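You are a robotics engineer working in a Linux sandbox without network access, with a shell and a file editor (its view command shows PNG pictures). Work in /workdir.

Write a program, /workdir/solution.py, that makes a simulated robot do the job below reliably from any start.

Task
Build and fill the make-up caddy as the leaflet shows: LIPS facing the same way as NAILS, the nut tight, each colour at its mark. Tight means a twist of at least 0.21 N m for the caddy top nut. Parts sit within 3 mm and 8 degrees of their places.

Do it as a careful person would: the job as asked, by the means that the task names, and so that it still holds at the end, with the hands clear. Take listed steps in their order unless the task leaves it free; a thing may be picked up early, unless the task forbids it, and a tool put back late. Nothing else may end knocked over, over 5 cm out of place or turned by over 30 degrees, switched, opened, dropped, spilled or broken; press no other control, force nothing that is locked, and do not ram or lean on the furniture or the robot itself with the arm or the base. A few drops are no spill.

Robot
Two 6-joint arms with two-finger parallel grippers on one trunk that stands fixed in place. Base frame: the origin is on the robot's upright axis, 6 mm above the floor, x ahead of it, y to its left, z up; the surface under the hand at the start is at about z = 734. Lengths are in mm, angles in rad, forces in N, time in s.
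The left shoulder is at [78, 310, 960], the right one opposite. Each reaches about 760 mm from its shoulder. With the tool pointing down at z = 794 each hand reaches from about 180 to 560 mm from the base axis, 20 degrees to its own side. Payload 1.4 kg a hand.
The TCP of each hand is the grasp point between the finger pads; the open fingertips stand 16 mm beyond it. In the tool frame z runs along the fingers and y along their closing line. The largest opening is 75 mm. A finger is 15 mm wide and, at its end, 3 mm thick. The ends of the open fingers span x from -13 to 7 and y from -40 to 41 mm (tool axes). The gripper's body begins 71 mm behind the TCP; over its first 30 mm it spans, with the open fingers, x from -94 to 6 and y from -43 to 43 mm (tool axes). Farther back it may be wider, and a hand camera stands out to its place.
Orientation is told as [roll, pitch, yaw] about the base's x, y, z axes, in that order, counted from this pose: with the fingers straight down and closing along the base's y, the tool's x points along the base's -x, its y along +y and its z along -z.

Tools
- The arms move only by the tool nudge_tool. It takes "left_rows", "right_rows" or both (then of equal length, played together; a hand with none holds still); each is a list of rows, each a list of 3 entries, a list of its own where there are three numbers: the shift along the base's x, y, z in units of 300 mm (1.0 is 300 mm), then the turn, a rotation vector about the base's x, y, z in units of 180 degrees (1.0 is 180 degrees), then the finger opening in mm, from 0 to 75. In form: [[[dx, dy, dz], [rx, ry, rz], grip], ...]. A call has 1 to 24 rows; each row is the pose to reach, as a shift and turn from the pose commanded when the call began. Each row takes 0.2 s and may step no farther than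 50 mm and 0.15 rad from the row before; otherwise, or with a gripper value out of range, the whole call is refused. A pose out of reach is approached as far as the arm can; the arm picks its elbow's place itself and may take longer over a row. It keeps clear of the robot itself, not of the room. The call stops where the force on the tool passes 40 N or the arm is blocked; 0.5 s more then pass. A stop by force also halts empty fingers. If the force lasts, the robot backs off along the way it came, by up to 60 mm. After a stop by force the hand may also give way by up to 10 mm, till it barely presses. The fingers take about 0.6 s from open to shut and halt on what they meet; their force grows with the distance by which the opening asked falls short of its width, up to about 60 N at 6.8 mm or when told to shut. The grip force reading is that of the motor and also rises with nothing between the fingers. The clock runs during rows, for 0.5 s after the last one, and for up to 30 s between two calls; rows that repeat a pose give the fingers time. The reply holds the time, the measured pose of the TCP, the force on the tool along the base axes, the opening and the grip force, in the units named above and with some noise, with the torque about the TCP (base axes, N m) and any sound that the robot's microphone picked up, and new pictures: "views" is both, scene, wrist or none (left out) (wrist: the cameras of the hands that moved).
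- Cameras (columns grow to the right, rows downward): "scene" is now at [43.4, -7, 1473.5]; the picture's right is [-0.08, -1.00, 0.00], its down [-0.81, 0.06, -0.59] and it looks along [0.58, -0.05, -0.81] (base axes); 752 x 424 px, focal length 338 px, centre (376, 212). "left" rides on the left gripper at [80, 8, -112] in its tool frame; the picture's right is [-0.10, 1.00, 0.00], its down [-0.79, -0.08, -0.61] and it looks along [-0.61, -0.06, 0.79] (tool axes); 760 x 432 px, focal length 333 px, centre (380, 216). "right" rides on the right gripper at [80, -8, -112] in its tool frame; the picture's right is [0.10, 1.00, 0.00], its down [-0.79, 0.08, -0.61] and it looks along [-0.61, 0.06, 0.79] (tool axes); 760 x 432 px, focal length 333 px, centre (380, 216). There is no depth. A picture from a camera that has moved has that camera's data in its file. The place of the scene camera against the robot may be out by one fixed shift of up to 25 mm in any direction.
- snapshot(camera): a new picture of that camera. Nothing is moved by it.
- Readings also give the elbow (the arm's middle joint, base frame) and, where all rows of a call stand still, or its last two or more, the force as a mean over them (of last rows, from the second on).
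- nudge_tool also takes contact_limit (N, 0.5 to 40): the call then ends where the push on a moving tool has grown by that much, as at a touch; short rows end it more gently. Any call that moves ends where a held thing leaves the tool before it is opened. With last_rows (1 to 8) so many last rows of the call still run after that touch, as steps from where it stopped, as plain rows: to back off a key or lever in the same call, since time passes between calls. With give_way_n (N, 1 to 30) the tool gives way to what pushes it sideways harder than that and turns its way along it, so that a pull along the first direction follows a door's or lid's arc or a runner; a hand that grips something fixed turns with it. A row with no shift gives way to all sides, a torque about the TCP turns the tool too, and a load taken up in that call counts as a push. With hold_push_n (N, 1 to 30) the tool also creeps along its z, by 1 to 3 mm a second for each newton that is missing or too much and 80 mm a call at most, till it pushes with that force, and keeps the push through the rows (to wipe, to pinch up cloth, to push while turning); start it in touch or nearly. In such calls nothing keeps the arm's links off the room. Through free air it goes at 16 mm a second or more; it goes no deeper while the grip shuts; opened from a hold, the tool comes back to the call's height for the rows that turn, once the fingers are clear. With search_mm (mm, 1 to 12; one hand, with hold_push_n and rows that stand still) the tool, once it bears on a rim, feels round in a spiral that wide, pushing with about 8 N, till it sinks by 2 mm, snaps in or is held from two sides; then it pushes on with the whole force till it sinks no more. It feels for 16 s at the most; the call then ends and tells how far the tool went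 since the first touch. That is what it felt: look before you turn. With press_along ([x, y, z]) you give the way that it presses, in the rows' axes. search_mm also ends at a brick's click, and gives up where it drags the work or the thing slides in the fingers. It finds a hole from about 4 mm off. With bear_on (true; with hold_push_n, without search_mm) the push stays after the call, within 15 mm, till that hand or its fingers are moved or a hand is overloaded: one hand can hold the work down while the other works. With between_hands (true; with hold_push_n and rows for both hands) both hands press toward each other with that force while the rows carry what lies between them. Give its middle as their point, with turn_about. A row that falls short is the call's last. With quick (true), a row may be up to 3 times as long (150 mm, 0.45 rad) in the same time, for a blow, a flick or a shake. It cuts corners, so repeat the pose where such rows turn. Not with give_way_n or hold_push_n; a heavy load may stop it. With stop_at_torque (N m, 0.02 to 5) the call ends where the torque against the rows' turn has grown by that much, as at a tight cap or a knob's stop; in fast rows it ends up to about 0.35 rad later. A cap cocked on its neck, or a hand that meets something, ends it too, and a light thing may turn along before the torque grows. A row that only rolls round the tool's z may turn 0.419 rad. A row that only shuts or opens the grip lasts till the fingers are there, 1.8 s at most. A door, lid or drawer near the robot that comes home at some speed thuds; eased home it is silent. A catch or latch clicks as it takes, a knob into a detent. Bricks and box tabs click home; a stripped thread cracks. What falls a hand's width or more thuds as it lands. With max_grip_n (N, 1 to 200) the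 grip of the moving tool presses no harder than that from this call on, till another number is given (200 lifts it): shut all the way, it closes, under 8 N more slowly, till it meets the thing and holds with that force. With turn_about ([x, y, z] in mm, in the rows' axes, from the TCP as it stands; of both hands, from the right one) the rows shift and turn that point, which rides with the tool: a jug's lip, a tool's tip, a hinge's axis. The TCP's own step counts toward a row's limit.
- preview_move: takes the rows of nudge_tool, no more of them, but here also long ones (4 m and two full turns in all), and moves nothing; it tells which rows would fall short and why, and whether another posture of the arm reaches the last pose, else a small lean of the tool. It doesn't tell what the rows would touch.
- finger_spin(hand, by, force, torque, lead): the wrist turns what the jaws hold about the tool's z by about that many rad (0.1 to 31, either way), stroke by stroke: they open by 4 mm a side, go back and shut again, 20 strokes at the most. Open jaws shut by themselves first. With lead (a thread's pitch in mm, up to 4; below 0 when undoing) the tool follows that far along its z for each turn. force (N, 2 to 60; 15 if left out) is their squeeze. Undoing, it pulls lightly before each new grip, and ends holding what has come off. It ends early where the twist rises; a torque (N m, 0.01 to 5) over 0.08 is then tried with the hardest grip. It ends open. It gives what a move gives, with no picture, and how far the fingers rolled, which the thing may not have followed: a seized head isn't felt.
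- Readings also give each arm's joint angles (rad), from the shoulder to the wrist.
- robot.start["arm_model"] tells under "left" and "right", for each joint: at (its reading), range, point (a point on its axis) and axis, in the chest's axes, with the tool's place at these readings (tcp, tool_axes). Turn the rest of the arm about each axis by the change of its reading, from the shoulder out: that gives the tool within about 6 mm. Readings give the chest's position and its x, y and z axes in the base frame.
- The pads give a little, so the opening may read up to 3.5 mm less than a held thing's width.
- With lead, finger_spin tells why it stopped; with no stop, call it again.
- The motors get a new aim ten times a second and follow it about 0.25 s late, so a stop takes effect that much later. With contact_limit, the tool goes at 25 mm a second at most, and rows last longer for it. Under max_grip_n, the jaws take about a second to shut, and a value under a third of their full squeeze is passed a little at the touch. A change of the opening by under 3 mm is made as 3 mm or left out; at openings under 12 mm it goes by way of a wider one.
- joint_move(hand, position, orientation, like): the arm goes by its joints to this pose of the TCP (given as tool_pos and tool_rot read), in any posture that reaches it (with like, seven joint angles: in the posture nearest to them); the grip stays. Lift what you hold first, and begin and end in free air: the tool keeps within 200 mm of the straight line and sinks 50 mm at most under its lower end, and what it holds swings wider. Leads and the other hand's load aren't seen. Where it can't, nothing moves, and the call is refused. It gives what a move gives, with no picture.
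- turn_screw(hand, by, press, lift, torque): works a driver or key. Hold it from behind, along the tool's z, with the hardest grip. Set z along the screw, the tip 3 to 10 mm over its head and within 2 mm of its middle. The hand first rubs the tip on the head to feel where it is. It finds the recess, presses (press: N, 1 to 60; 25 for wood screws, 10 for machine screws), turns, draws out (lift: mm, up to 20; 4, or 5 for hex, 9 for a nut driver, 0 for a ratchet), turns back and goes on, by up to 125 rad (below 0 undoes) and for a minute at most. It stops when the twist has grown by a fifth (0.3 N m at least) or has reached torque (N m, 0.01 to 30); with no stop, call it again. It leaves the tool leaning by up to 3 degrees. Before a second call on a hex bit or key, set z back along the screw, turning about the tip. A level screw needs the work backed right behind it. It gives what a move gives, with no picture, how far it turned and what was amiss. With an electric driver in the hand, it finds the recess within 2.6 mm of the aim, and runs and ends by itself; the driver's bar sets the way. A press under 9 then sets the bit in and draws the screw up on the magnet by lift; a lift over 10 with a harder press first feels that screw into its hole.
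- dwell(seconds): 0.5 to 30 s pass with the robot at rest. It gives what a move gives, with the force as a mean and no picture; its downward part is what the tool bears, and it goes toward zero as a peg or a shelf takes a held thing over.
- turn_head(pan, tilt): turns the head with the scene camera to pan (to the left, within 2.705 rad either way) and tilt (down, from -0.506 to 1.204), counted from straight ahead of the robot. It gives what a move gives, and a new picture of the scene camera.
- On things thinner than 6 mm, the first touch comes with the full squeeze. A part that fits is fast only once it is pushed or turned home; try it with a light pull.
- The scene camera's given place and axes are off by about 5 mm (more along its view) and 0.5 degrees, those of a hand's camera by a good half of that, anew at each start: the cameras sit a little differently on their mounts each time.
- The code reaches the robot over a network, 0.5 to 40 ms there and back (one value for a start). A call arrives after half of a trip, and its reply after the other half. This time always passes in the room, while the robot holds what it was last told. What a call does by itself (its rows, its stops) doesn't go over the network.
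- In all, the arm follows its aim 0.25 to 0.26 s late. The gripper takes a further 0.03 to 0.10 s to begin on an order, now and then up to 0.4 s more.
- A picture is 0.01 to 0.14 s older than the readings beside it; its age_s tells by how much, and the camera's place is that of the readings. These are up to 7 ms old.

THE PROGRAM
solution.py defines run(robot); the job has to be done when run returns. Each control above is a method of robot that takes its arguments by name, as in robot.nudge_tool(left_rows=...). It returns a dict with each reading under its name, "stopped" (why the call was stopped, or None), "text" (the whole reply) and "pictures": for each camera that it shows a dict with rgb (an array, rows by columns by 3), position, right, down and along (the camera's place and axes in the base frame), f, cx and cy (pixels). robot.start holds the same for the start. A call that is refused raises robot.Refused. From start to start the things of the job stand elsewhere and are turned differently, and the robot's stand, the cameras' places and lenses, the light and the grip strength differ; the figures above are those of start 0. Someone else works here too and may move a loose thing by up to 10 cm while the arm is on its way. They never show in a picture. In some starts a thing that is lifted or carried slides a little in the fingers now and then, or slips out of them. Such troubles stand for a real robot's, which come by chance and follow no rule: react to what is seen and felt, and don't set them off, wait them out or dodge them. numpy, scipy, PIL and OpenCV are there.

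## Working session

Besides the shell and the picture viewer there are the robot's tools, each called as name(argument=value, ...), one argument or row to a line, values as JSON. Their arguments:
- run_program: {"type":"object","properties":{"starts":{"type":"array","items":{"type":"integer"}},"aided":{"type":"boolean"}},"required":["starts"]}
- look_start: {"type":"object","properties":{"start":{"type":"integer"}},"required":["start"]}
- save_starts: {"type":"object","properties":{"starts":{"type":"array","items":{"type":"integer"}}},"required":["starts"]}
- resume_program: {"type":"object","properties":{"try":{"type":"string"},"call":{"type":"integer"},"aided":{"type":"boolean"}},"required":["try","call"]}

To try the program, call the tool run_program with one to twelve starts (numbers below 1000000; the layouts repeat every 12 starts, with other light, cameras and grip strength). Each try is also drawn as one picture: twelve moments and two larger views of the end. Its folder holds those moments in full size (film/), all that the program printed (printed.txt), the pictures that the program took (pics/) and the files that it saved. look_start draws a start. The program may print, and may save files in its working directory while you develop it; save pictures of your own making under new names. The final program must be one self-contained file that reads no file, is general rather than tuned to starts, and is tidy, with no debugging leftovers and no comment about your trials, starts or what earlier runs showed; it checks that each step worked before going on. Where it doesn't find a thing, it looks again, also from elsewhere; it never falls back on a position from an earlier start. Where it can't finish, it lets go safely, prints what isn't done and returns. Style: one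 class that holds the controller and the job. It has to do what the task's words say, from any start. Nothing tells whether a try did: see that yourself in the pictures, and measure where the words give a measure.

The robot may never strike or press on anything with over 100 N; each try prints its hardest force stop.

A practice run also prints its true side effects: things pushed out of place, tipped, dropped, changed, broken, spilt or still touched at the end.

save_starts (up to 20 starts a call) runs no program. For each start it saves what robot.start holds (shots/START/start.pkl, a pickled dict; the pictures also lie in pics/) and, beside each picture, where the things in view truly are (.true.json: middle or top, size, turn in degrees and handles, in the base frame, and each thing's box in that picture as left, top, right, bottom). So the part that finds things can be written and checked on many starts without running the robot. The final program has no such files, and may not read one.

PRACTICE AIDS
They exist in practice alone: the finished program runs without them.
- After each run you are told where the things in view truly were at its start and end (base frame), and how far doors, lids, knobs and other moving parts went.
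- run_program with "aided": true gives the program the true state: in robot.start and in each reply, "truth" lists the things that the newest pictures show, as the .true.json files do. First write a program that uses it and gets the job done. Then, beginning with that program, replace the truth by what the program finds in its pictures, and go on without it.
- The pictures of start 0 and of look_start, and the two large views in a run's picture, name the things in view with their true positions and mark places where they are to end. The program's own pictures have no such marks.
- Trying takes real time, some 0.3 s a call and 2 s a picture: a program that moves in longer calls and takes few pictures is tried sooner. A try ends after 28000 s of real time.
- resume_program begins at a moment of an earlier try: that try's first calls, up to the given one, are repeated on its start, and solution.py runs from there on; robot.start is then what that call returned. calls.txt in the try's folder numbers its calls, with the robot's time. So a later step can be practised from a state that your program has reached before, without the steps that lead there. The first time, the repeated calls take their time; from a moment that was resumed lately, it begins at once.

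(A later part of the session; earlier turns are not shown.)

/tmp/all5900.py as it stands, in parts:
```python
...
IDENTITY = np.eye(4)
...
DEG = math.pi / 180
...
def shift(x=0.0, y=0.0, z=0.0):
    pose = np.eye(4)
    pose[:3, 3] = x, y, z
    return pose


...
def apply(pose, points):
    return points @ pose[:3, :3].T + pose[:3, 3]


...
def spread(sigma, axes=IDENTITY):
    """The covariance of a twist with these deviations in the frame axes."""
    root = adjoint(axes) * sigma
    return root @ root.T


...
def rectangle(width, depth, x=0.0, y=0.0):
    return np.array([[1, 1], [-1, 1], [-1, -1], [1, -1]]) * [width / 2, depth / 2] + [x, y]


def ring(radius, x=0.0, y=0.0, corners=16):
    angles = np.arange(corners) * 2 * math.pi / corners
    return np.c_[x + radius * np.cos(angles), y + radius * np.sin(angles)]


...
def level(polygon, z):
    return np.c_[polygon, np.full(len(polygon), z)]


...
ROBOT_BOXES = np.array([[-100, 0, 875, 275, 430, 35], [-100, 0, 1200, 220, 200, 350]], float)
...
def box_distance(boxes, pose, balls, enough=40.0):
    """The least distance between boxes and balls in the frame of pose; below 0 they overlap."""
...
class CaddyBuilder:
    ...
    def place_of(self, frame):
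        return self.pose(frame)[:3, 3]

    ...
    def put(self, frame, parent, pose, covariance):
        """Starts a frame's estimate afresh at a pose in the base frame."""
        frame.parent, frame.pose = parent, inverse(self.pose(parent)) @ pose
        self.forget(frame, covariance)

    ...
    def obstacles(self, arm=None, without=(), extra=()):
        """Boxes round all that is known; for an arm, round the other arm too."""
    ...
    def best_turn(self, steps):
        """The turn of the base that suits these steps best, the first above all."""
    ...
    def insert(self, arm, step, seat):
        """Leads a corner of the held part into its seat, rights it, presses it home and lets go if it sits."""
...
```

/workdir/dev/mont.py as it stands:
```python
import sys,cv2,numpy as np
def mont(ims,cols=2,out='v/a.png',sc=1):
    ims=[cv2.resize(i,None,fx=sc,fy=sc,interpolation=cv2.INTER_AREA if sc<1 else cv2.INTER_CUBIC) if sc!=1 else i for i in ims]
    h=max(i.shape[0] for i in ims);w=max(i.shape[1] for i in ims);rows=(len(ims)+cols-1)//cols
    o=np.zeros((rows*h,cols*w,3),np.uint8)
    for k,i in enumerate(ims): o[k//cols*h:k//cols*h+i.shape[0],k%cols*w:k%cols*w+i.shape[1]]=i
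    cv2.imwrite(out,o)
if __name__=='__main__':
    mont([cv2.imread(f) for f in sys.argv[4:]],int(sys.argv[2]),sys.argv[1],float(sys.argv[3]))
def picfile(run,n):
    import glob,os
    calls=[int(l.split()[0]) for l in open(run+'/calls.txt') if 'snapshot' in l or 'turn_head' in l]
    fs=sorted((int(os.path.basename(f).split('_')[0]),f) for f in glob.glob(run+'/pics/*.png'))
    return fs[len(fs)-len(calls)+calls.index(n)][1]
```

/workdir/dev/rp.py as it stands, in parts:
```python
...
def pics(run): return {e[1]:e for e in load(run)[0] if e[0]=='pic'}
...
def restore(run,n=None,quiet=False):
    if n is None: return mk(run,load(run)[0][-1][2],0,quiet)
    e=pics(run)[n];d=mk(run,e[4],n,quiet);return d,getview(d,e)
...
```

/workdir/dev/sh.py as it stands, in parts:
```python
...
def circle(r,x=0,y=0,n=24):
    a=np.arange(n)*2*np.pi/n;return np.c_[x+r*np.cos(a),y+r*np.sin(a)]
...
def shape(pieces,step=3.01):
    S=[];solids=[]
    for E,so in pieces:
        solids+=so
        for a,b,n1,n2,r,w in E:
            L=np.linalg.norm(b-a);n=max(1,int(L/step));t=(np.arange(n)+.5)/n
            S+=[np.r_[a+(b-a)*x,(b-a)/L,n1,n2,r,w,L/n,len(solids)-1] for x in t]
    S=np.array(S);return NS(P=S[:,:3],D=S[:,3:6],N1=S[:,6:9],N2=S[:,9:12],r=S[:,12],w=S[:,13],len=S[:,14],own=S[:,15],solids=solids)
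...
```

```bash
cd /workdir/dev/src; cat p7.py p8.py p9.py wrap.py; cat ../ed.py ../rp.py ../tr.py
```

```text
    # ------------------------------------------------------------ putting parts in

    def offset(self, step):
        """The twist from the nearest of a step's seats to its part."""
        pose = self.relative(step.holder, step.thing)
        return min((to_twist(inverse(seat) @ pose) for seat in step.seats), key=lambda twist: norm(twist[3:]))

    def is_near(self, step, aside, above):
        offset = self.offset(step)
        return norm(offset[:2]) < aside and -4 < offset[Z] < above and norm(offset[3:5]) < 7 * DEG

    def entry(self, step, seat, *where):
        """The tool's pose that has the held part in an entry pose."""
        return self.pose(step.holder) @ seat @ entry_pose(step.thing.kind, *where) @ inverse(step.thing.pose)

    def watch(self, arm, both=False):
        """Looks at the held part and at the base."""
        if not self.holds(arm):
            raise RuntimeError("it slipped out of the fingers")
        self.loosen(arm.held, spread([0.2, 0.1, 0.2, 0.004, 0.008, 0.004], arm.grasp.pose))
        self.loosen(self.base, spread([0.3, 0.3, 0, 0, 0, 0.003]))
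        for each in [arm, self.other(arm)][:1 + both]:
            self.look(each)

    def hover(self, arm, step, seat, signs, tolerance):
        """Brings the held part just over the mouth of its seat. Tells whether it got there."""
        self.locate(self.base)
        self.engage(arm)
        depth, before = ENTRIES[step.thing.kind][0], self.pose(self.base)
        arrived = self.travel(arm, self.leaned(arm, self.entry(step, seat, signs, depth + 32, 0, 1), margin=0.03))
        self.watch(arm, both=True)
        if not arrived or self.has_moved(self.base, before, 12):
            return False
        self.glide(arm, [self.entry(step, seat, signs, depth + 6, 1, 1)])
        for _ in range(3):
            self.settle(arm, self.entry(step, seat, signs, depth + 5, 1, 1), tolerance)
            self.watch(arm)
            aim = self.entry(step, seat, signs, depth + 5, 1, 1) @ step.thing.pose
            if norm(self.place_of(step.thing)[:2] - aim[:2, 3]) < tolerance:
                break
        return self.base.found

    def press_home(self, arm, step, seat, force):
        """Presses the held part down into its seat, rocking it all round."""
        pose, point = self.entry(step, seat, (0, 0), 0), self.place_of(step.thing)
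        stages = [(pose, np.r_[way, -force], 4) for way in ring(1.5, corners=4)]
        self.work(arm, point, stages + [(pose, -force * UP, 4), (pose, -2 * UP, 4)])

    def insert(self, arm, step, seat):
        """Leads a corner of the held part into its seat, rights it, presses it home and lets go if it sits."""
        depth, corner, _, _, nudge = ENTRIES[step.thing.kind]
        for attempt in range(6):
            corners = self.corners(arm, step.thing.kind, self.pose(step.holder) @ seat, inverse(step.thing.pose),
                                   arm.gap, self.obstacles())
            signs = np.array(corners[attempt % len(corners)][1])
            if not self.hover(arm, step, seat, signs, 1.5):
                continue
            axes = self.pose(step.holder) @ seat
            aside = axes[:3, :2] @ (signs * nudge)
            stages = [((depth - 3, 1, 1), -1.2 * UP, 10), ((depth - 4, 0, 1), aside - 1.5 * UP, 14),
                      ((depth - 6, 0, 0), aside - 2 * UP, 14), ((0, 0, 0), -3 * UP, 10)]
            self.work(arm, apply(axes, np.r_[signs * corner, depth]),
                      [(self.entry(step, seat, signs, *place), force, rows) for place, force, rows in stages])
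            for force, aside, above in ((6, 2.5, 2.2), (14, 3.5, 5.5)):
                if self.is_near(step, 5, depth - 3):
                    self.press_home(arm, step, seat, force)
                self.watch(arm)
                if self.is_near(step, aside, above):
                    self.release(arm, step.holder, self.pose(step.holder) @ seat, arm.grasp.width + 10, 0.4)
                    return True
                if not self.is_near(step, 4, depth - 3):
                    break
            self.relax(arm)
            self.rise(arm, depth + 15 - self.offset(step)[Z])
        return False

    # ------------------------------------------------------------ the nut

    def orbit(self, arm, pose):
        """Commands that carry a tool pose clockwise round the post, as far as the wrist allows."""
        post = self.pose(self.base)
        middle = self.heading(arm, post[:3, 3]) - yaw_of(pose @ DOWN)
        commands = [self.solve(arm, post @ turn(Z, middle + angle) @ inverse(post) @ pose, 0.1)
                    for angle in np.linspace(1.7, -1.7, 25)]
        runs = [list(run) for lacking, run in groupby(commands, lambda q: q is None) if not lacking]
        if max(map(len, runs), default=0) < 5:
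            raise RuntimeError("the post is out of reach")
        return np.array(max(runs, key=len))

    def start_nut(self, arm, step):
        """Sets the held nut on the stud. Tells whether it sank onto the thread."""
        for _ in range(6):
            first = self.tool_at(arm, self.orbit(arm, self.entry(step, step.seats[0], (0, 0), 15))[0])
            seat = shift(z=NUT_SEAT) @ turn(Z, yaw_of(inverse(self.pose(self.base)) @ first @ self.nut.pose))
            if not self.hover(arm, step, seat, (0, 0), 1.2):
                continue
            for sway in ([(0, 0)] * 3, ring(1, corners=6)):
                pose = self.entry(step, seat, (0, 0), 8)
                self.work(arm, self.place_of(self.nut), [(pose, np.r_[way, -1.5], 4) for way in [*sway, (0, 0)]])
                self.watch(arm)
                if self.is_near(step, 2.5, 10):
                    return True
            self.rise(arm, 15)
        return False

    def resists(self, arm):
        """Twists the nut with about 0.55 N m, leaning on it so that the base holds. Tells whether it stood."""
        pose, place = self.tool_at(arm, arm.q + arm.droop), self.place_of(self.nut)
        goal, = self.commands_for(arm, [turn_about(place, -0.085 * UP) @ pose])
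        self.play(arm, list(np.linspace(arm.command, goal + self.push(arm, place, -5 * UP), 6)[[1, 2, 3, 4, 5, 5]]))
        return self.holds(arm) and abs(arm.command[5] - arm.q[5]) > 0.056

    def stroke(self, arm, step, commands):
        """Turns the held nut along commands. Tells whether it came tight."""
        commands = commands + self.push(arm, self.place_of(self.nut), -2 * UP)
        while len(commands) > 1 and self.holds(arm):
            rows = self.ramp(arm, arm.command, commands[1], 44) + list(commands[2:])
            ran = self.play(arm, rows[:24], stop_at_torque=0.33)
            if self.holds(arm) and (not ran or self.offset(step)[Z] < 1.5) and self.resists(arm):
                return True
            commands = commands[len(commands) if ran else 1 + norm(commands - arm.q, axis=1).argmin():]
        return False

    def tighten(self, arm, step):
        """Turns the held nut down, stroke by stroke, and lets go. Tells whether it came tight."""
        upright = grasps("nut")[0]
        commands = self.orbit(arm, self.entry(step, step.seats[0], (0, 0), self.offset(step)[Z]))
        for strokes_left in range(40, -1, -1):
            tight = self.stroke(arm, step, commands)
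            on_post = self.pose(self.base) @ shift(z=NUT_SEAT + np.clip(self.offset(step)[Z], 0, 8))
            if tight or not strokes_left:
                self.release(arm, self.base, on_post, 46, 0.3)
                self.loosen(self.base, spread([3, 3, 0, 0, 0, 0.15]))
                return tight
            self.unclasp(arm, self.base, on_post, 46, 0.3)
            commands = self.orbit(arm, on_post @ upright.pose)
            back = commands[:1 + norm(commands - arm.q, axis=1).argmin():2][::-1]
            self.play(arm, self.ramp(arm, arm.command, back[0], 40) + list(back[1:]), quick=True)
            self.shake(arm, back[-1], 2.0, 8)
            self.look(arm)
            if not self.base.found:
                self.rise(arm, 40)
                return False
            commands = self.orbit(arm, self.pose(self.base) @ shift(z=self.nut.pose[Z, 3]) @ upright.pose)
            spin = turn(Z, yaw_of(self.relative(self.nut, arm.tool) @ DOWN))
            self.clasp(arm, self.nut, Record(pose=spin @ upright.pose, width=upright.width))
            if not self.holds(arm):
                raise RuntimeError("it came off the post")

    # ------------------------------------------------------------ setbacks

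    def free_spots(self, thing):
        """Upright poses for a thing on bare table, clear of the base's turning circle, the handiest first."""
        radius = norm(thing.shape.coarse.points[:, :2], axis=1).max() + 12
        boxes, table = self.obstacles(without=[thing]), self.pose(self.table)
        disc = np.c_[level(np.vstack([ring(radius), ring(radius / 2)]), 12), np.zeros(32)]
        spots = [table @ shift(x, y) for x, y in product(range(280, 561, 40), range(-360, 361, 40))]
        spots = [spot for spot in spots if box_distance(boxes, spot, disc) > 11
                 and norm(spot[:3, 3] - self.place_of(self.base)) > 150 + radius]
        spots.sort(key=lambda spot: 0.3 * norm(spot[:3, 3] - self.place_of(thing))
                   + min(abs(norm(spot[:2, 3] - arm.shoulder.pose[:2, 3]) - 380) for arm in self.arms))
        return [spot @ turn(Z, yaw * DEG) for spot in spots[:12] for yaw in range(0, 360, 20)]

    def set_down(self, arm, spots):
        """Stands the held thing on the first of the spots that the arm reaches with ease."""
        thing, boxes = arm.held, self.obstacles()
        costs = [self.effort(arm, spot @ inverse(thing.pose), boxes, arm.gap + 12) + 0.01 * k
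                 for k, spot in enumerate(spots)]
        if min(costs, default=math.inf) == math.inf:
            raise RuntimeError("there is no place to set it down")
        spot = spots[np.argmin(costs)]
        self.engage(arm)
        self.travel(arm, *self.column(arm, spot @ inverse(thing.pose), [25]))
        self.watch(arm)
        self.glide(arm, self.column(arm, spot @ inverse(thing.pose), [5]))
        self.work(arm, spot[:3, 3], [(*self.column(arm, spot @ inverse(thing.pose), [0]), -UP, 12)])
        self.watch(arm)
        spot = shift(*self.place_of(thing)[:2] - spot[:2, 3]) @ spot
        self.release(arm, self.table, spot, arm.grasp.width + 12, 2)
        self.look(arm)

    def lose(self, thing):
        """Notes that a thing has fallen somewhere near its last place."""
        thing.area = self.place_of(thing), 220
        thing.found, thing.known, thing.fallen = False, False, True
        self.put(thing, self.table, self.pose(thing), spread(np.zeros(6)))

    def free_hands(self):
        for arm in self.arms:
            if arm.held and self.holds(arm):
                self.set_down(arm, self.free_spots(arm.held))
            if arm.held:
                thing, arm.held = arm.held, None
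                self.lose(thing)

    def restage(self, step, picks):
        """Moves a part to where it can be taken in a way that suits its seat."""
        thing, boxes = step.thing, self.obstacles(without=[step.thing])
        goals = [self.pose(step.holder) @ seat for seat in step.seats]
        spots = self.free_spots(thing)
        for _ in range(40):
            way = self.plan(picks, spots, boxes)
            if way.cost == math.inf:
                break
            spot = spots.pop(way.goal)
            if self.plan(self.picks(thing, spot), goals, boxes, thing.kind).cost < 2 * AWKWARD:
                if self.take(way.arm, thing, way.grasp):
                    self.rise(way.arm, 30)
                    self.set_down(way.arm, [spot] + spots)
                return True
        return False

    # ------------------------------------------------------------ the job

    def sits(self, step):
        """Checks by eye that a part is in its seat; if it is not seen there at all, it counts as fallen."""
        thing, arm, seen = step.thing, next(arm for arm in self.arms if arm.busy), False
        for yaw in (None, 0, 60, -60):
            if yaw is None or self.point_at(arm, self.place_of(thing), 170, yaw * DEG):
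                self.loosen(thing, spread([1, 1, 2, 0.04, 0.04, 0.02]) * (yaw is not None))
                self.look(arm)
                self.locate(self.base)
                seen |= self.in_sight(thing)
                if self.in_sight(thing) and self.is_near(step, 2.5, 2.8):
                    return True
        if not seen:
            self.lose(thing)
        return False

    def attempt(self, step, last):
        """Tries a step once, or prepares it. Tells whether the step is done."""
        thing = step.thing
        self.free_hands()
        self.locate(self.base)
        self.locate(thing)
        picks = self.picks(thing)
        goals = [self.pose(step.holder) @ seat for seat in step.seats]
        way = self.plan(picks, goals, self.obstacles(without=[thing]), thing.kind)
        if not picks:
            raise RuntimeError("it cannot be taken where it is")
        if way.cost > picks[0][0] + AWKWARD and not last and not thing.fallen and self.bring_base():
            return False
        if way.cost > 3 * AWKWARD and self.restage(step, picks):
            return False
        if way.cost == math.inf:
            raise RuntimeError("no grip suits both its place and its seat")
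        on_post = thing is self.nut and thing.parent is self.base
        if not self.take(way.arm, thing, way.grasp):
            return False
        if not on_post:
            self.rise(way.arm, 30)
        if thing is self.nut:
            return (on_post or self.start_nut(way.arm, step)) and self.tighten(way.arm, step) and self.sits(step)
        return self.insert(way.arm, step, step.seats[way.goal]) and self.sits(step)

    def complete(self, step):
        for count in range(10):
            try:
                step.done = self.attempt(step, count > 4)
            except RuntimeError as trouble:
                print(f"Setback with the {step.thing.name}: {trouble}.")
            if step.done:
                return
        raise RuntimeError(f"the {step.thing.name} could not be put in")

    def run(self):
        try:
            self.survey()
            self.steps = self.list_steps()
            self.bring_base()
            for step in self.steps:
                self.complete(step)
            print("The caddy is built and filled.")
        except (RuntimeError, self.robot.Refused) as trouble:
            missing = ", ".join(step.thing.name for step in self.steps if not step.done)
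            print(f"Stopped: {trouble}. Not done: {missing or 'all steps'}.")
        try:
            self.free_hands()
            for arm in self.arms:
                if arm.busy:
                    self.park(arm)
        except (RuntimeError, self.robot.Refused) as trouble:
            print(f"The hands could not be cleared: {trouble}.")


def run(robot):
    CaddyBuilder(robot).run()


# ======== development wrapper
import pickle, time, traceback, copy
np.set_printoptions(precision=1, suppress=True, linewidth=200)
OUT = open('out.txt', 'w', buffering=1)
class Tap:
    def __init__(s, robot):
        s._r = robot; s.start = robot.start if len(robot.start.get('pictures') or ()) == 3 else pickle.load(open('/workdir/shots/0/start.pkl', 'rb')); s.Refused = robot.Refused; s.n = 0; s.log = []; s.t = 0; s.truth = robot.start.get('truth'); s.last = robot.start
    def __getattr__(s, name):
        def f(**k):
            s.n += 1
            r = getattr(s._r, name)(**k); s.t = r.get('t', s.t)
            if r.get('pictures'): s.truth = r.get('truth'); s.pic = list(r['pictures'].values())[0]
            else: s.last = r
            s.log.append((s.n, name, k, {a: b for a, b in r.items() if a not in ('pictures',)}))
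            odd = {a: b for a, b in r.items() if b and not (a.startswith(('left_', 'right_', 'chest', 'head', 'stops so', 'stopped in')) or 'joints allow' in a or a in ('text', 't', 'pictures', 'truth'))}
            if odd: print(f'!! {s.n} {name}', str(odd)[:300], file=OUT)
            return r
        return f
class Dev(CaddyBuilder):
    def __init__(s, robot):
        s.events = []; super().__init__(Tap(robot)); s.t0 = time.process_time()
    def state(s):
        sh = {id(t.shape): t.kind for t in s.things}
        return copy.deepcopy({k: v for k, v in s.__dict__.items() if k not in ('robot', 'events')}, sh)
    def say(s, *a):
        print(f'[{s.robot.n} t{s.robot.t:.0f}]', *a, file=OUT)
    def picture(s, arm=None):
        v = super().picture(arm); v.n = s.robot.n
        s.events.append(('pic', v.n, v.camera.name, {k: x for k, x in s.robot.pic.items() if k != 'rgb'}, s.state(), s.robot.truth))
        return v
    def measure(s, view, frame, shape, colour, blockers, start=None):
        e = s.relative(view.camera, frame); f = super().measure(view, frame, shape, colour, blockers, start)
        l = outline(view, shape, f.pose if f else e, blockers)
        s.events.append(('fit', view.n, frame.name, f and f.quality, l.pixels.astype(np.float32)))
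        if f:
            d = to_twist(inverse(e @ shift(*shape.centre)) @ f.pose @ shift(*shape.centre))
            s.say(f'  . {view.camera.name[0]} {frame.name:16s} q{f.quality:.2f} e{f.edges:.2f} p{f.paint:.2f} sh{f.share:.2f} s{f.surprise:.1f} d{norm(d[:3]):.1f} r{norm(d[3:]) / DEG:.1f}', '' if f.quality > GOOD_FIT else 'BAD')
        return f
    def hunt(s, view, thing, *a, **k):
        thing.fit = None; r = super().hunt(view, thing, *a, **k); thing.fit and s.say('hunt', thing.name, r, thing.fit and round(thing.fit.quality, 2), s.show(thing) if r else ''); return r
    def err(s, arm, pose):
        P = s.pose(arm.tool); return f'{P[:3, 3] - pose[:3, 3]} {to_twist(P @ inverse(pose))[3:] / DEG}'
    def glide(s, arm, poses, *a, **k):
        r = super().glide(arm, poses, *a, **k); s.say('  glide', s.err(arm, poses[-1])); return r
    def shake(s, arm, command, *a, **k):
        P = s.tool_at(arm, command); r = super().shake(arm, command, *a, **k); s.say('  shake', s.err(arm, P), (arm.command - arm.q) * 1e3); return r
    def take(s, arm, thing, grasp):
        s.say('TAKE', thing.name, arm.name, s.show(thing), 'tilt', round(180 - tilt_of(grasp.pose) / DEG), grasp.pose[:3, 3]); r = super().take(arm, thing, grasp); s.say('TOOK', r, arm.gap, arm.q); return r
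    def show(s, t):
        P = s.pose(t); return f'{P[:3, 3]} yaw {yaw_of(P) / DEG:.1f} tilt {tilt_of(P) / DEG:.1f}'
def run(robot):
    d = Dev(robot); w0 = time.strftime('%X')
    try: d.run()
    except Exception: print(traceback.format_exc())
    finally:
        d.events.append(('end', d.robot.n, d.state())); d.say('cpu', round(time.process_time() - d.t0), w0, time.strftime('%X'))
        pickle.dump((d.events, d.robot.log), open('log.pkl', 'wb'))
def _off(s, st): e = s.offset(st); return f'{e[:3]} {e[3:] / DEG}'
def _wrap(name, after=None, before=None):
    def f(s, *a, **k):
        before and before(s, *a, **k); r = getattr(CaddyBuilder, name)(s, *a, **k); after and after(s, r, *a, **k); return r
    setattr(Dev, name, f)
def _cur(s): return next((x for x in getattr(s, 'steps', []) if not x.done), None)
_wrap('watch', lambda s, r, arm, both=False: s.say('WATCH', _off(s, _cur(s)), 'inhand', to_twist(arm.held.pose @ arm.grasp.pose) * [1, 1, 1, 57, 57, 57], arm.gap))
_wrap('work', lambda s, r, arm, *a: s.say('WORK', r, _off(s, _cur(s)) if arm.held is not s.base else (s.err(arm, a[1][0][0]), a[1][0][1], round(a[2], 2)), 'F', s.robot.last[arm.name + '_contact_force']))
_wrap('hover', None, lambda s, arm, st, seat, signs, tol: s.say('HOVER', st.thing.name, signs))
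_wrap('insert', lambda s, r, arm, st, seat: s.say('INSERTED', st.thing.name, r))
def _allow(s, view, thing, upset):
    c = np.trace(s.covariance); CaddyBuilder.allow_for(s, view, thing, upset)
    if np.trace(s.covariance) > c: s.say('UPSET', thing.name)
Dev.allow_for = _allow
def resume(s, run, n):
    ev = pickle.load(open(f'/workdir/runs/{run}/log.pkl', 'rb'))[0]; sh = {t.kind: t.shape for t in s.things}
    st = ev[-1][2] if n == ev[-1][1] else [e for e in ev if e[0] == 'pic' and e[1] == n][0][4]
    s.__dict__.update(st); s.robot.n = n; s.t0 = time.process_time()
    for t in s.things: t.shape = sh[t.kind]
    s.fences = [fences(s.pose(t), a.side) for a, t in zip(s.arms, s.trays)]
_wrap('sits', lambda s, r, st: s.say('SITS', st.thing.name, r, st.thing.fit and round(st.thing.fit.quality, 2), _off(s, st)))
_wrap('resists', lambda s, r, arm: s.say('RESISTS', r, s.robot.last[arm.name + '_ft_torque'], (arm.command - arm.q) * 1e3, arm.gap))
_wrap('stroke', lambda s, r, arm, st, c: s.say('STROKE', r, len(c), s.robot.last[arm.name + '_ft_torque'], round((arm.command - arm.q)[5] * 1e3), s.offset(st)[:3]))
_wrap('best_turn', lambda s, r, steps: s.say('TURN', round(r / DEG), s.show(s.base), np.array(s.dbg[2])))
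_wrap('lose', None, lambda s, t: s.say('LOST', t.name, s.show(t)))
_wrap('restage', lambda s, r, *a: s.say('RESTAGED', r), lambda s, st, p: s.say('RESTAGE', st.thing.name, len(p)))
_wrap('set_down', None, lambda s, arm, sp: s.say('SETDOWN', arm.held.name))
_wrap('survey', lambda s, r: s.say('SURVEYED'))
def _attempt(s, st, last):
    try: return CaddyBuilder.attempt(s, st, last)
    except Exception as e: s.say('SETBACK', st.thing.name, e, [f.name for f in traceback.extract_tb(e.__traceback__) if f.name != 'f'][2:]); raise
Dev.attempt = _attempt
import re
def sub(f,a,b,n=1):
    p='/workdir/dev/src/'+f+'.py';s=open(p).read();assert s.count(a)>=1,(f,'MISSING',a[:80]);assert n==0 or s.count(a)==n,(f,s.count(a),a[:80]);open(p,'w').write(s.replace(a,b))
def fn(f,new):
    """replace the def with the same name and indent"""
    p='/workdir/dev/src/'+f+'.py';s=open(p).read();new=new.strip('\n');m=re.match(r'( *)def (\w+)\(',new);ind,name=m.groups()
    a=re.search(r'^'+ind+'def '+name+r'\(',s,re.M).start();e=re.compile(r'\n+(?= {0,%d}[^ \n])|\n*\Z'%len(ind)).search(s,a+1).start()
    open(p,'w').write(s[:a]+new+s[e:])
def rm(f,name,ind='    '):
    p='/workdir/dev/src/'+f+'.py';s=open(p).read()
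    a=re.search(r'^'+ind+'def '+name+r'\(',s,re.M).start();e=re.compile(r'\n+(?= {0,%d}[^ \n])|\n*\Z'%len(ind)).search(s,a+1).end()
    open(p,'w').write(s[:a]+s[e:])
"""offline replay helpers: from rp import *; d,view=restore('009_start0',21); view=advance(d,23)"""
import sys,glob,json,io,os;sys.path.insert(0,'/workdir/dev')
os.environ['OMP_NUM_THREADS']='1';os.environ['OPENBLAS_NUM_THREADS']='1'
os.system('cd /workdir; cat dev/src/p[0-9].py dev/src/wrap.py > /tmp/all%d.py'%os.getpid())
exec(compile(open('/tmp/all%d.py'%os.getpid()).read().replace("OUT = open('out.txt', 'w', buffering=1)","OUT = sys.stdout"),'/tmp/all%d.py'%os.getpid(),'exec'))
from mont import mont,picfile
SH=dict(base=base_shape(),tray=tray_shape(),divider=divider_shape(),tier=tier_shape(),nut=nut_shape(),lipstick=lipstick_shape(),varnish=varnish_shape())
@lru_cache(2)
def load(run): return pickle.load(open(f'/workdir/runs/{run}/log.pkl','rb'))
def pics(run): return {e[1]:e for e in load(run)[0] if e[0]=='pic'}
def mk(run,st,n,quiet):
    d=Dev.__new__(Dev);d.__dict__.update(copy.deepcopy(st));d.events=[];d.robot=Record(n=n,t=0,truth=None);d.runname=run
    for t in d.things: t.shape=SH[t.kind]
    d.state=lambda:None
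    if quiet: d.say=lambda *a:None
    return d
def getview(d,e):
    pic=dict(e[3],rgb=cv2.imread(picfile('/workdir/runs/'+d.runname,e[1]))[:,:,::-1]);d.robot.n=e[1];d.robot.pic=pic;d.robot.snapshot=lambda camera:{'pictures':{camera:pic}}
    return d.picture({'left':d.arms[0],'right':d.arms[1]}.get(e[2]))
def restore(run,n=None,quiet=False):
    if n is None: return mk(run,load(run)[0][-1][2],0,quiet)
    e=pics(run)[n];d=mk(run,e[4],n,quiet);return d,getview(d,e)
def advance(d,n):
    e=pics(d.runname)[n]
    for k,name,a,r in load(d.runname)[1]:
        if d.robot.n<k<n: d.read(r,d.arms["right_rows" in a])
    for a,b in zip(d.arms,e[4]['arms']): a.command=b.command;a.opening=b.opening
    return getview(d,e)
def truth(start):
    T={}
    for f in glob.glob(f'/workdir/shots/{start%12}/pics/*.true.json')+glob.glob(f'/workdir/runs/00[389]_start{start%12}/pics/*.true.json'):
        for t in json.load(open(f))['things']: T[t['name'],round(t['centre'][0]/8) if 'divider' in t['name'] else 0]=t
    return list(T.values())
def draw(d,view,things=None,k=2,crop=None,poses=()):
    im=cv2.resize(np.ascontiguousarray(d.robot.pic['rgb'][:,:,::-1]),None,fx=k,fy=k,interpolation=cv2.INTER_CUBIC)
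    for t,P in [(t,d.relative(view.camera,t)) for t in (d.things if things is None else things) if t.found]+list(poses):
        for p in outline(view,t.shape,P,d.blockers(view,t)).pixels: cv2.circle(im,tuple(int(x) for x in (p+.5)*k),1,(0,255,0),-1)
    if crop: im=im[crop[1]*k:crop[3]*k,crop[0]*k:crop[2]*k]
    return im
"""tr.py RUN n...: truth of the current step's part against the base vs estimate"""
import sys; sys.path.insert(0,'/workdir/dev')
from rp import *
from rp import _cur
NAME={'divider':'caddy divider','tier':'caddy top tier','nut':'nut','base':'caddy base'}
def tname(t): return NAME.get(t.kind) or t.name.replace('varnish','nail varnish').replace('lipstick','square lipstick')
HALF={'divider':42.5,'tier':9,'varnish':37,'lipstick':37,'base':62,'nut':13}
def cmp(d,T,t):
    B=[x for x in T or [] if x['name']=='caddy base'];c=apply(d.pose(t),np.array([0,0,HALF[t.kind]]))
    C=sorted([x for x in T or [] if tname(t) in x['name']],key=lambda x:norm(x['centre']-c))
    if not B or not C: return None
    b=apply(d.pose(d.base),np.array([0,0,62.]));R=turn(Z,yaw_of(d.pose(d.base)))[:3,:3]
    return (c-b)@R,(np.array(C[0]['centre'])-B[0]['centre'])@turn(Z,B[0]['yaw']*DEG)[:3,:3],C[0],B[0]
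if __name__=='__main__':
    P=pics(sys.argv[1]);ks=sorted(P)
    for n in map(int,sys.argv[2:]):
        d,v=restore(sys.argv[1],n,True);d.observe(v);t=_cur(d).thing;r=cmp(d,P[n][5],t)
        print(n,t.name,d.show(t),r and (r[0],r[1],'yaw',r[2]['yaw'],'tilt',r[2]['tilt'],r[2]['centre'],'base',r[3]['centre'],r[3]['yaw']))
```

```bash
cd /workdir; cat dev/o.sh dev/w.sh; for s in 36 37 38 39 40 41 42 43 44 45 46 47; do grep -h "base  *q.*BAD" runs/020_start$s/out.txt | awk -v s=$s '{print s, $0}' | awk '{ if (substr($9,3)+0 > 0.12 || 1) print }' ; done | awk '{print $1,$2,$5,$7,$8,$9,$10}' | awk '{q=substr($4,2)+0; if (q<0.4) print}' | column -c 200 | head -50; grep -c "hunt base" runs/020_start*/out.txt | tr '\n' ' '
```

```text
#!/bin/bash
# o.sh run pattern
grep -E "$2" /workdir/runs/$1/out.txt | sed -E 's/ t[0-9]+\]/]/; s/ +/ /g; s/\[ /[/g; s/ \]/]/g'
#!/bin/bash
# w.sh run from to [pattern]
awk -v a=$2 -v b=$3 '{n=($1=="!!")?$2:substr($1,2); if (n+0>=a && n+0<=b) print}' /workdir/runs/$1/out.txt | grep -E "${4:-^!!|\] [A-Zh]}" | sed -E 's/ t[0-9]+\]/]/; s/ +/ /g; s/\[ /[/g; s/ \]/]/g' | cut -c1-${W:-150}
runs/020_start36/out.txt:1 runs/020_start37/out.txt:18 runs/020_start38/out.txt:1 runs/020_start39/out.txt:1 runs/020_start40/out.txt:6 runs/020_start41/out.txt:2 runs/020_start42/out.txt:4 runs/020_start43/out.txt:1 runs/020_start44/out.txt:1 runs/020_start45/out.txt:3 runs/020_start46/out.txt:8 runs/020_start47/out.txt:3 bash: column: command not found
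```

```bash
cd /workdir; for s in 36 37 38 39 40 41 42 43 44 45 46 47; do grep -h "hunt base" runs/020_start$s/out.txt | tail -n +2 | awk -v s=$s '{print s, $0}'; done; grep -h "TURN" runs/020_start37/out.txt | cut -c1-170; cat dev/t8.py
```

```text
37 [516 t1092] hunt base False 0.8 
37 [516 t1092] hunt base True 0.81 [275.2  69.7 744.7] yaw 8.0 tilt 0.0
37 [537 t1135] hunt base False 0.78 
37 [537 t1135] hunt base True 0.79 [276.1  68.4 744.7] yaw 30.5 tilt 0.1
37 [577 t1212] hunt base False 0.82 
37 [577 t1212] hunt base True 0.79 [293.1  67.9 744. ] yaw 65.1 tilt 0.1
37 [658 t1377] hunt base False 0.69 
37 [658 t1377] hunt base False 0.69 
37 [661 t1383] hunt base False 0.46 
37 [663 t1386] hunt base False 0.74 
37 [663 t1386] hunt base True 0.75 [268.   67.2 744.9] yaw 50.0 tilt 0.0
37 [690 t1444] hunt base False 0.68 
37 [690 t1444] hunt base True 0.67 [266.1  70.7 745.3] yaw 16.4 tilt 0.1
37 [709 t1479] hunt base False 0.62 
37 [709 t1479] hunt base False 0.62 
37 [713 t1489] hunt base False 0.76 
37 [713 t1489] hunt base True 0.78 [263.9  74.4 744.8] yaw -2.6 tilt 0.1
40 [311 t685] hunt base False 0.23 
40 [315 t695] hunt base False 0.76 
40 [315 t695] hunt base True 0.77 [295.5   9.7 737.6] yaw 176.6 tilt 0.1
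40 [363 t802] hunt base False 0.81 
40 [363 t802] hunt base True 0.8 [294.6   9.1 737.7] yaw 178.7 tilt 0.1
41 [267 t552] hunt base True 0.92 [339.8  38.3 744.2] yaw 43.8 tilt 0.0
42 [269 t577] hunt base False 0.25 
42 [273 t584] hunt base False 0.16 
42 [277 t595] hunt base True 0.87 [317.8  27.1 745. ] yaw -61.8 tilt 0.1
45 [53 t82] hunt base False 0.37 
45 [57 t91] hunt base True 0.93 [549.8 -25.7 727.9] yaw 110.4 tilt 0.1
46 [274 t571] hunt base False 0.19 
46 [276 t575] hunt base True 0.99 [331.2 -49.8 733.9] yaw 118.7 tilt 0.0
46 [291 t608] hunt base False 0.22 
46 [295 t614] hunt base False 0.21 
46 [298 t620] hunt base True 0.88 [331.1 -49.8 733.9] yaw 118.6 tilt 0.1
46 [365 t764] hunt base False 0.81 
46 [365 t764] hunt base True 0.81 [331.2 -49.5 734.2] yaw 118.5 tilt 0.1
47 [87 t156] hunt base False 0.32 
47 [91 t164] hunt base True 0.95 [269.   70.1 741.5] yaw -162.8 tilt 0.1
[114 t180] TURN 60 [269.1  76.6 744.6] yaw -79.3 tilt 0.0 [0.  9.  1.6 0.3 0.  4.2 0.  9.  0.  2.3 0.  1.4 1.2 0.  1.4 0.5]
[137 t238] TURN 0 [269.8  75.8 744.6] yaw -19.4 tilt 0.0 [0.  9.  1.6 0.2 0.  3.6 0.  9.  0.  2.3 0.  1.4 1.2 0.  1.4 0.5]
[167 t315] TURN -180 [270.7  75.  744.4] yaw -19.3 tilt 0.1 [0.  0.3 4.2 9.  0.  2.3 0.  9.  2.3 0.  1.4 0.3 0.  1.4 0.3]
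[190 t364] TURN -90 [273.2  75.  744.5] yaw -110.4 tilt 0.1 [0.  0.3 3.9 9.  0.  1.  0.  9.  2.3 0.  1.4 0.3 0.  1.4 0.3]
[212 t407] TURN 0 [274.1  74.5 744.4] yaw 159.5 tilt 0.1 [0.  0.2 4.  9.  0.  0.7 0.  9.  2.3 0.  1.4 0.3 0.  1.4 0.3]
[291 t589] TURN -180 [274.6  73.9 744.2] yaw 159.7 tilt 0.1 [0.  0.6 0.  9.  0.  2.3 0.  1.4 1.1 0.  1.4 0.4]
[315 t640] TURN -90 [277.8  74.5 744.8] yaw 68.7 tilt 0.0 [0.  0.  0.  9.  0.  2.3 0.  1.4 1.2 0.  1.4 0.4]
[338 t687] TURN 0 [275.9  70.8 744.6] yaw -20.8 tilt 0.2 [0.  0.2 0.  9.  0.  2.3 0.  1.4 1.1 0.  1.4 0.4]
[494 t1049] TURN 150 [277.2  72.  744.9] yaw -21.1 tilt 0.1 [0.  5.1 2.4 0.  1.4 0.  0.  1.4 0. ]
[516 t1092] TURN 120 [275.2  69.7 744.7] yaw 8.0 tilt 0.0 [0.  7.1 2.4 0.  1.4 0.  0.  1.4 0. ]
[537 t1135] TURN 30 [276.1  68.4 744.7] yaw 30.5 tilt 0.1 [0.  9.  2.3 0.  1.5 0.  0.  1.5 0. ]
[555 t1169] TURN 75 [277.5  64.5 744.8] yaw 58.4 tilt 0.1 [0.  7.  2.3 0.  1.4 0.  0.  1.4 0. ]
[595 t1245] TURN 0 [263.3  83.2 744.9] yaw 66.5 tilt 0.2 [0.  9.  2.3 0.  1.6 0.  0.  1.4 0. ]
[634 t1329] TURN -90 [263.2  83.1 745. ] yaw 66.8 tilt 0.3 [0.  2.3 0.  1.4 1.4 0.  1.4 0.8]
[665 t1392] TURN -75 [268.1  66.6 744.6] yaw 50.1 tilt 0.0 [0.  2.3 0.  1.4 0.6 0.  1.4 0.8]
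[690 t1444] TURN -45 [266.1  70.7 745.3] yaw 16.4 tilt 0.1 [0.6 2.3 0.  1.4 0.5 0.  1.4 0.8]
[715 t1495] TURN -15 [264.5  74.3 744.5] yaw -2.9 tilt 0.1 [0.  2.3 0.  1.4 0.9 0.  1.4 0.9]
[735 t1538] TURN 0 [263.2  75.2 744.9] yaw -16.7 tilt 0.2 [0.2 2.3 0.  1.4 1.  0.  1.4 0.9]
import sys; sys.path.insert(0,'/workdir/dev')
from rp import *
for k in map(int,sys.argv[1:]):
    run=f'017_start{24+k}'
    if k==11:
        d,v=restore(run,46,True);d.observe(v)
    else: d=restore(run,None,True)
    t0=time.time();steps=d.list_steps();r=d.work_route();P=d.pose(d.base)
    if r is not None: d.put(d.base,d.table,shift(*r[-1]-P[:2,3])@P,spread(np.zeros(6)))
    a=d.best_turn(steps);print(k,d.place_of(d.base)[:2],round(a/DEG),np.array(d.dbg[2]),np.array(d.dbg[3][8:10]),round(time.time()-t0),flush=True)
```

```bash
cd /workdir; for x in "40 310 311" "40 362 363" "41 266 267" "42 268 269" "45 52 53" "46 273 274" "46 290 291" "46 364 365" "47 86 87" "37 516 516" "37 658 658" "37 709 709"; do set -- $x; echo "-- $1"; W=90 dev/w.sh 020_start$1 $2 $3 ' \. [lr] (base|tier)|BAD' | sort -u -k4,5 | head -8; done; dev/w.sh 020_start37 50 115 'TAKE|TURN'; ls runs/020_start37/film | head -20
```

```text
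-- 40
[311] . r base q0.39 e0.76 p0.19 sh0.23 s1.6 d0.6 r0.2 BAD
[311] . r base q0.40 e0.77 p0.19 sh0.23 s0.8 d0.8 r0.1 BAD
[311] . r tier q0.95 e0.96 p0.97 sh0.94 s0.9 d1.3 r0.1 
-- 40
[363] . l base q0.22 e0.24 p0.98 sh0.59 s2.2 d10.0 r3.3 BAD
[363] . l base q0.26 e0.29 p0.96 sh0.49 s2.4 d4.1 r0.5 BAD
[363] . l base q0.80 e0.81 p0.97 sh0.49 s0.8 d10.5 r1.3 
[363] . l blue varnish q-0.48 e0.04 p0.03 sh0.57 s1.0 d1.8 r0.5 BAD
[363] . l divider q0.19 e0.25 p0.99 sh0.95 s3.7 d7.7 r0.3 BAD
[363] . l divider q0.23 e0.24 p0.95 sh1.00 s1.9 d3.8 r0.8 BAD
[363] . l divider q0.32 e0.36 p0.52 sh0.40 s1.9 d2.3 r0.9 BAD
[363] . l divider q0.34 e0.37 p0.99 sh0.65 s2.6 d13.8 r2.7 BAD
-- 41
[267] . l base q0.92 e0.94 p0.95 sh0.78 s1.6 d6.2 r3.8 
-- 42
[269] . r base q0.33 e0.59 p0.30 sh0.13 s1.2 d0.6 r0.2 BAD
[269] . r base q0.34 e0.60 p0.30 sh0.15 s0.8 d0.3 r0.4 BAD
[269] . r tier q0.95 e0.96 p0.95 sh0.55 s1.8 d2.4 r0.3 
-- 45
[53] . l base q-0.06 e0.28 p0.21 sh0.26 s1.0 d1.4 r0.2 BAD
[53] . l base q0.06 e0.24 p0.41 sh0.29 s3.2 d6.5 r0.9 BAD
-- 46
[274] . r base q0.29 e0.70 p0.15 sh0.32 s0.4 d0.3 r0.1 BAD
[274] . r base q0.31 e0.72 p0.15 sh0.31 s1.0 d0.6 r0.2 BAD
-- 46
[291] . r base q0.36 e0.75 p0.17 sh0.23 s0.9 d0.1 r0.2 BAD
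[291] . r base q0.44 e0.73 p0.26 sh0.22 s1.2 d1.0 r0.1 BAD
-- 46
[364] . r base q0.38 e0.78 p0.17 sh0.14 s2.4 d0.9 r0.7 BAD
[364] . r base q0.50 e0.79 p0.27 sh0.14 s1.3 d0.5 r0.2 BAD
[365] . l base q0.81 e0.82 p0.86 sh0.62 s0.8 d9.8 r1.5 
[364] . r tier q0.92 e0.93 p0.95 sh0.71 s1.7 d1.1 r0.1 
-- 47
[87] . r base q0.12 e0.12 p0.60 sh0.17 s0.7 d0.6 r0.1 BAD
[87] . r base q0.13 e0.14 p0.60 sh0.18 s1.0 d0.4 r0.3 BAD
[87] . r tier q0.92 e0.93 p0.92 sh0.95 s1.5 d3.1 r0.3 
-- 37
[516] . l base q0.25 e0.27 p0.97 sh0.57 s2.3 d4.2 r1.1 BAD
[516] . l base q0.28 e0.29 p0.96 sh0.57 s1.7 d2.5 r0.3 BAD
[516] . l base q0.81 e0.81 p0.83 sh0.57 s0.8 d22.0 r2.0 
[516] . l blue varnish q-0.21 e0.31 p0.04 sh0.78 s1.5 d8.4 r3.5 BAD
[516] . l divider q-0.06 e0.34 p0.15 sh0.39 s1.0 d1.1 r0.5 BAD
[516] . l divider q0.22 e0.24 p0.99 sh0.96 s1.9 d3.8 r0.4 BAD
[516] . l divider q0.31 e0.32 p0.96 sh1.00 s1.5 d2.9 r0.5 BAD
[516] . l divider q0.34 e0.36 p0.99 sh0.71 s2.2 d9.0 r4.8 BAD
-- 37
[658] . l base q0.30 e0.31 p0.77 sh0.46 s1.1 d1.7 r0.2 BAD
[658] . l base q0.37 e0.41 p0.95 sh0.45 s3.3 d3.3 r1.2 BAD
[658] . l blue varnish q0.12 e0.78 p0.04 sh0.78 s6.1 d2.3 r0.8 BAD
[658] . l divider q0.06 e0.06 p0.96 sh0.39 s0.2 d0.1 r0.1 BAD
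[658] . l divider q0.39 e0.39 p0.98 sh0.51 s1.1 d0.5 r0.2 BAD
[658] . l divider q0.51 e0.69 p0.86 sh0.63 s6.8 d3.3 r0.8 BAD
[658] . l green varnish q-0.20 e0.33 p0.04 sh0.78 s1.8 d7.4 r0.7 BAD
[658] . l teal varnish q0.09 e0.61 p0.04 sh0.78 s1.8 d11.6 r1.6 BAD
-- 37
[709] . r base q0.15 e0.17 p0.95 sh0.57 s1.7 d0.9 r0.5 BAD
[709] . r base q0.21 e0.26 p0.95 sh0.42 s3.4 d5.4 r0.8 BAD
[709] . r divider q0.06 e0.06 p0.67 sh0.39 s0.1 d0.1 r0.0 BAD
[709] . r divider q0.17 e0.17 p0.98 sh1.00 s0.9 d1.8 r0.1 BAD
[709] . r divider q0.18 e0.20 p0.98 sh1.00 s2.3 d4.6 r0.5 BAD
[709] . r divider q0.30 e0.30 p0.80 sh0.68 s0.4 d1.6 r0.4 BAD
[709] . r divider q0.39 e0.45 p0.95 sh0.61 s3.8 d20.3 r8.0 BAD
[709] . r teal varnish q-0.24 e0.22 p0.17 sh0.68 s4.6 d32.4 r10.7 BAD
[58] TAKE base right [495.8 -250.6 744.6] yaw -79.2 tilt 0.1 tilt 20 [3.8 -0. 73.6]
[85] TAKE base left [320.6 -180.8 744.8] yaw -79.0 tilt 0.1 tilt 20 [-3.8 0. 73.6]
[114] TURN 60 [269.1 76.6 744.6] yaw -79.3 tilt 0.0 [0. 9. 1.6 0.3 0. 4.2 0. 9. 0. 2.3 0. 1.4 1.2 0. 1.4 0.5]
[114] TAKE base right [269.1 76.6 744.6] yaw -79.3 tilt 0.0 tilt 20 [3.8 -0. 73.6]
00_0s.png
01_45s.png
02_100s.png
03_159s.png
04_272s.png
05_445s.png
06_744s.png
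07_922s.png
08_1147s.png
09_1414s.png
10_1746s.png
11_2118s.png
```

```bash
cd /workdir/dev; cat > t9.py <<'E'
import sys; sys.path.insert(0,'/workdir/dev')
from rp import *
def top(d,ax=None):
    im=np.full((420,600,3),255,np.uint8)
    px=lambda p:(int(300-p[1]/2),int(420-p[0]/2))
    for pose,boxes in [(IDENTITY,ROBOT_BOXES[:1])]+d.fences+[(d.pose(t),t.shape.boxes) for t in d.things if t.known]:
        for b in boxes:
            c=apply(pose,level(rectangle(2*b[3],2*b[4],b[0],b[1]),b[2]));cv2.polylines(im,[np.array([px(p) for p in c])],1,(0,0,0),1)
    return im,px
if __name__=='__main__':
  ims=[]
  for k in range(12):
    run=f'020_start{36+k}';n=min(n for n,e in pics(run).items() if e[4]['steps']);d,v=restore(run,n,True);im,px=top(d)
    e=restore(run,None,True);p=e.place_of(e.base);cv2.circle(im,px(p),70,(0,0,255));cv2.putText(im,f'{k} {p[:2].round()}',(5,20),0,.6,(0,0,255));ims.append(cv2.resize(im,None,fx=.66,fy=.66,interpolation=cv2.INTER_AREA))
  cv2.imwrite('/workdir/v/a.png',np.vstack([np.hstack(ims[i:i+4]) for i in (0,4,8)]))
E
time python3 t9.py
```

```text
real	0m5.184s
user	0m4.372s
sys	0m0.590s
```

View /workdir/v/a.png

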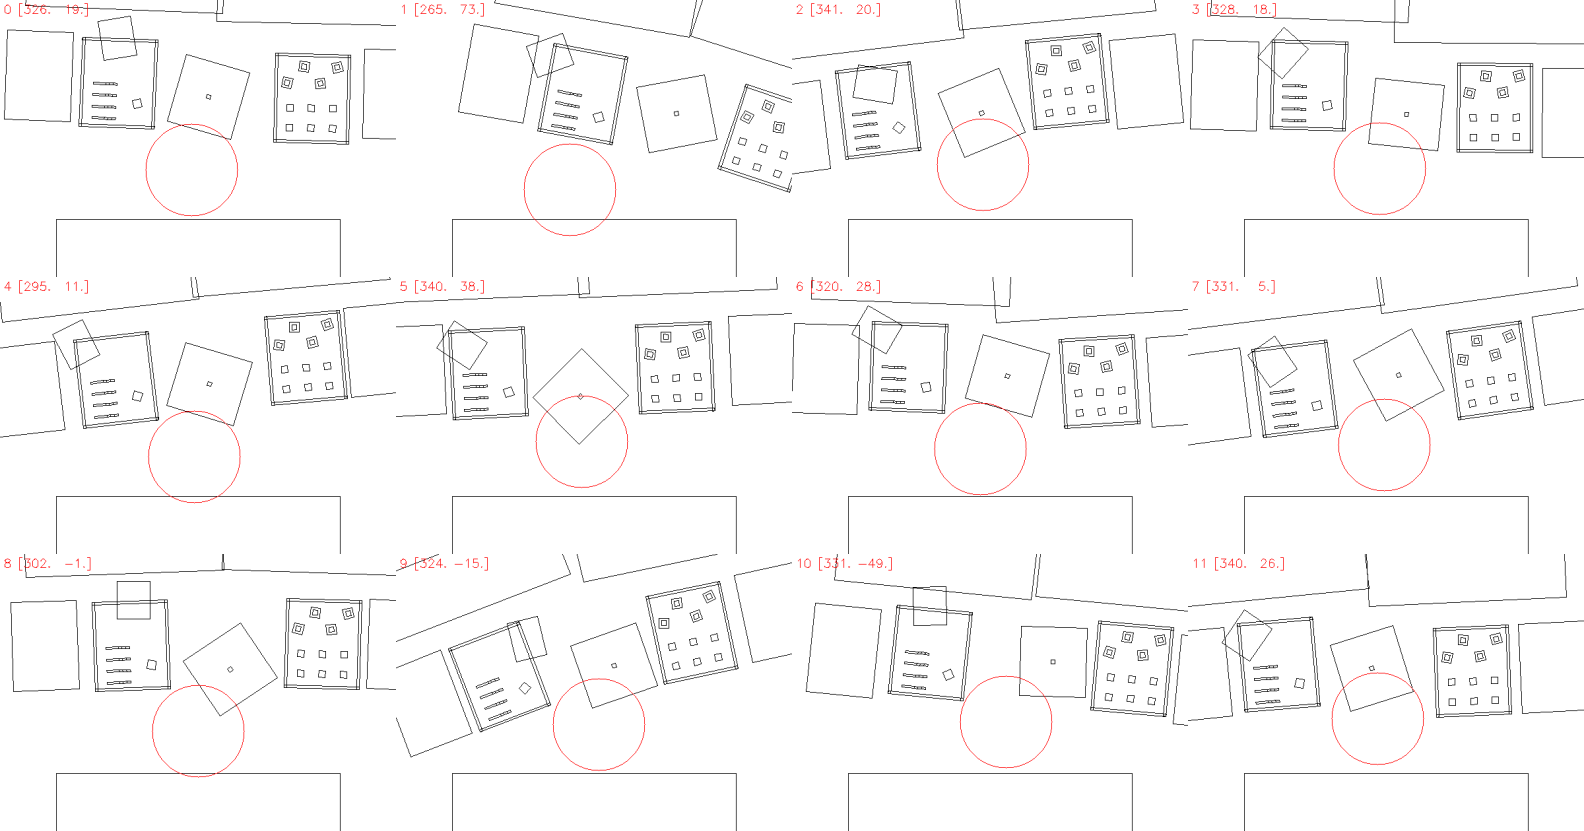

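```bash
cd /workdir/dev; cat > t10.py <<'E'
import sys; sys.path.insert(0,'/workdir/dev')
from rp import *
run='020_start37';n=min(n for n,e in pics(run).items() if e[4]['steps']);d,v=restore(run,n,True);P=d.pose(d.base)
disc = np.c_[level(ring(141, corners=48), 12), np.zeros(48)];boxes = d.obstacles(without=[d.base])
for p in eval(sys.argv[1]):
    d.put(d.base,d.table,shift(*p-P[:2,3])@P,spread(np.zeros(6)));t0=time.time()
    a=d.best_turn(d.steps);print(p,round(box_distance(boxes,d.pose(d.base),disc)),round(a/DEG),np.array(d.dbg[2]),round(time.time()-t0),flush=True)
E
(python3 t10.py "[(270,80),(280,110),(290,150),(300,190)]" & python3 t10.py "[(280,-130),(300,-160),(320,-180),(360,-200)]"; wait)
```

```text
(280, -130) 4 30 [1.6 9.  0.4 6.7 0.  0.  0.  9.  0.1 2.3 0.  1.4 0.3 0.  1.4 0.3] 11
(270, 80) 11 60 [0.  9.  1.5 0.1 0.  3.8 0.  9.  0.  2.3 0.  1.4 1.2 0.  1.4 0.4] 12
(300, -160) 8 -15 [0.6 2.7 9.  9.  0.  0.  4.1 0.1 9.  2.3 0.  1.4 0.3 0.  1.9 0.3] 10
(280, 110) 8 60 [0.  9.  0.6 0.  0.  0.1 0.  9.  0.4 2.5 0.  1.4 1.4 0.  1.4 0.5] 11
(320, -180) 9 0 [0.6 2.7 9.  9.  0.  0.  0.  0.  9.  2.3 0.  1.4 0.3 0.  1.4 0.3] 9
(290, 150) 6 60 [0.  9.  0.2 0.  0.4 0.3 0.  9.  2.9 3.1 0.  1.5 1.4 0.  1.4 1.4] 12
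(360, -200) 11 -60 [0.6 9.  9.  0.1 0.  0.  0.  0.  9.  2.3 0.  1.5 0.3 0.  1.5 0.3] 7
(300, 190) 3 75 [0.  9.  0.4 0.  1.3 1.5 0.  1.9 1.2 3.1 0.5 1.8 1.8 0.  1.4 1.4] 8
```

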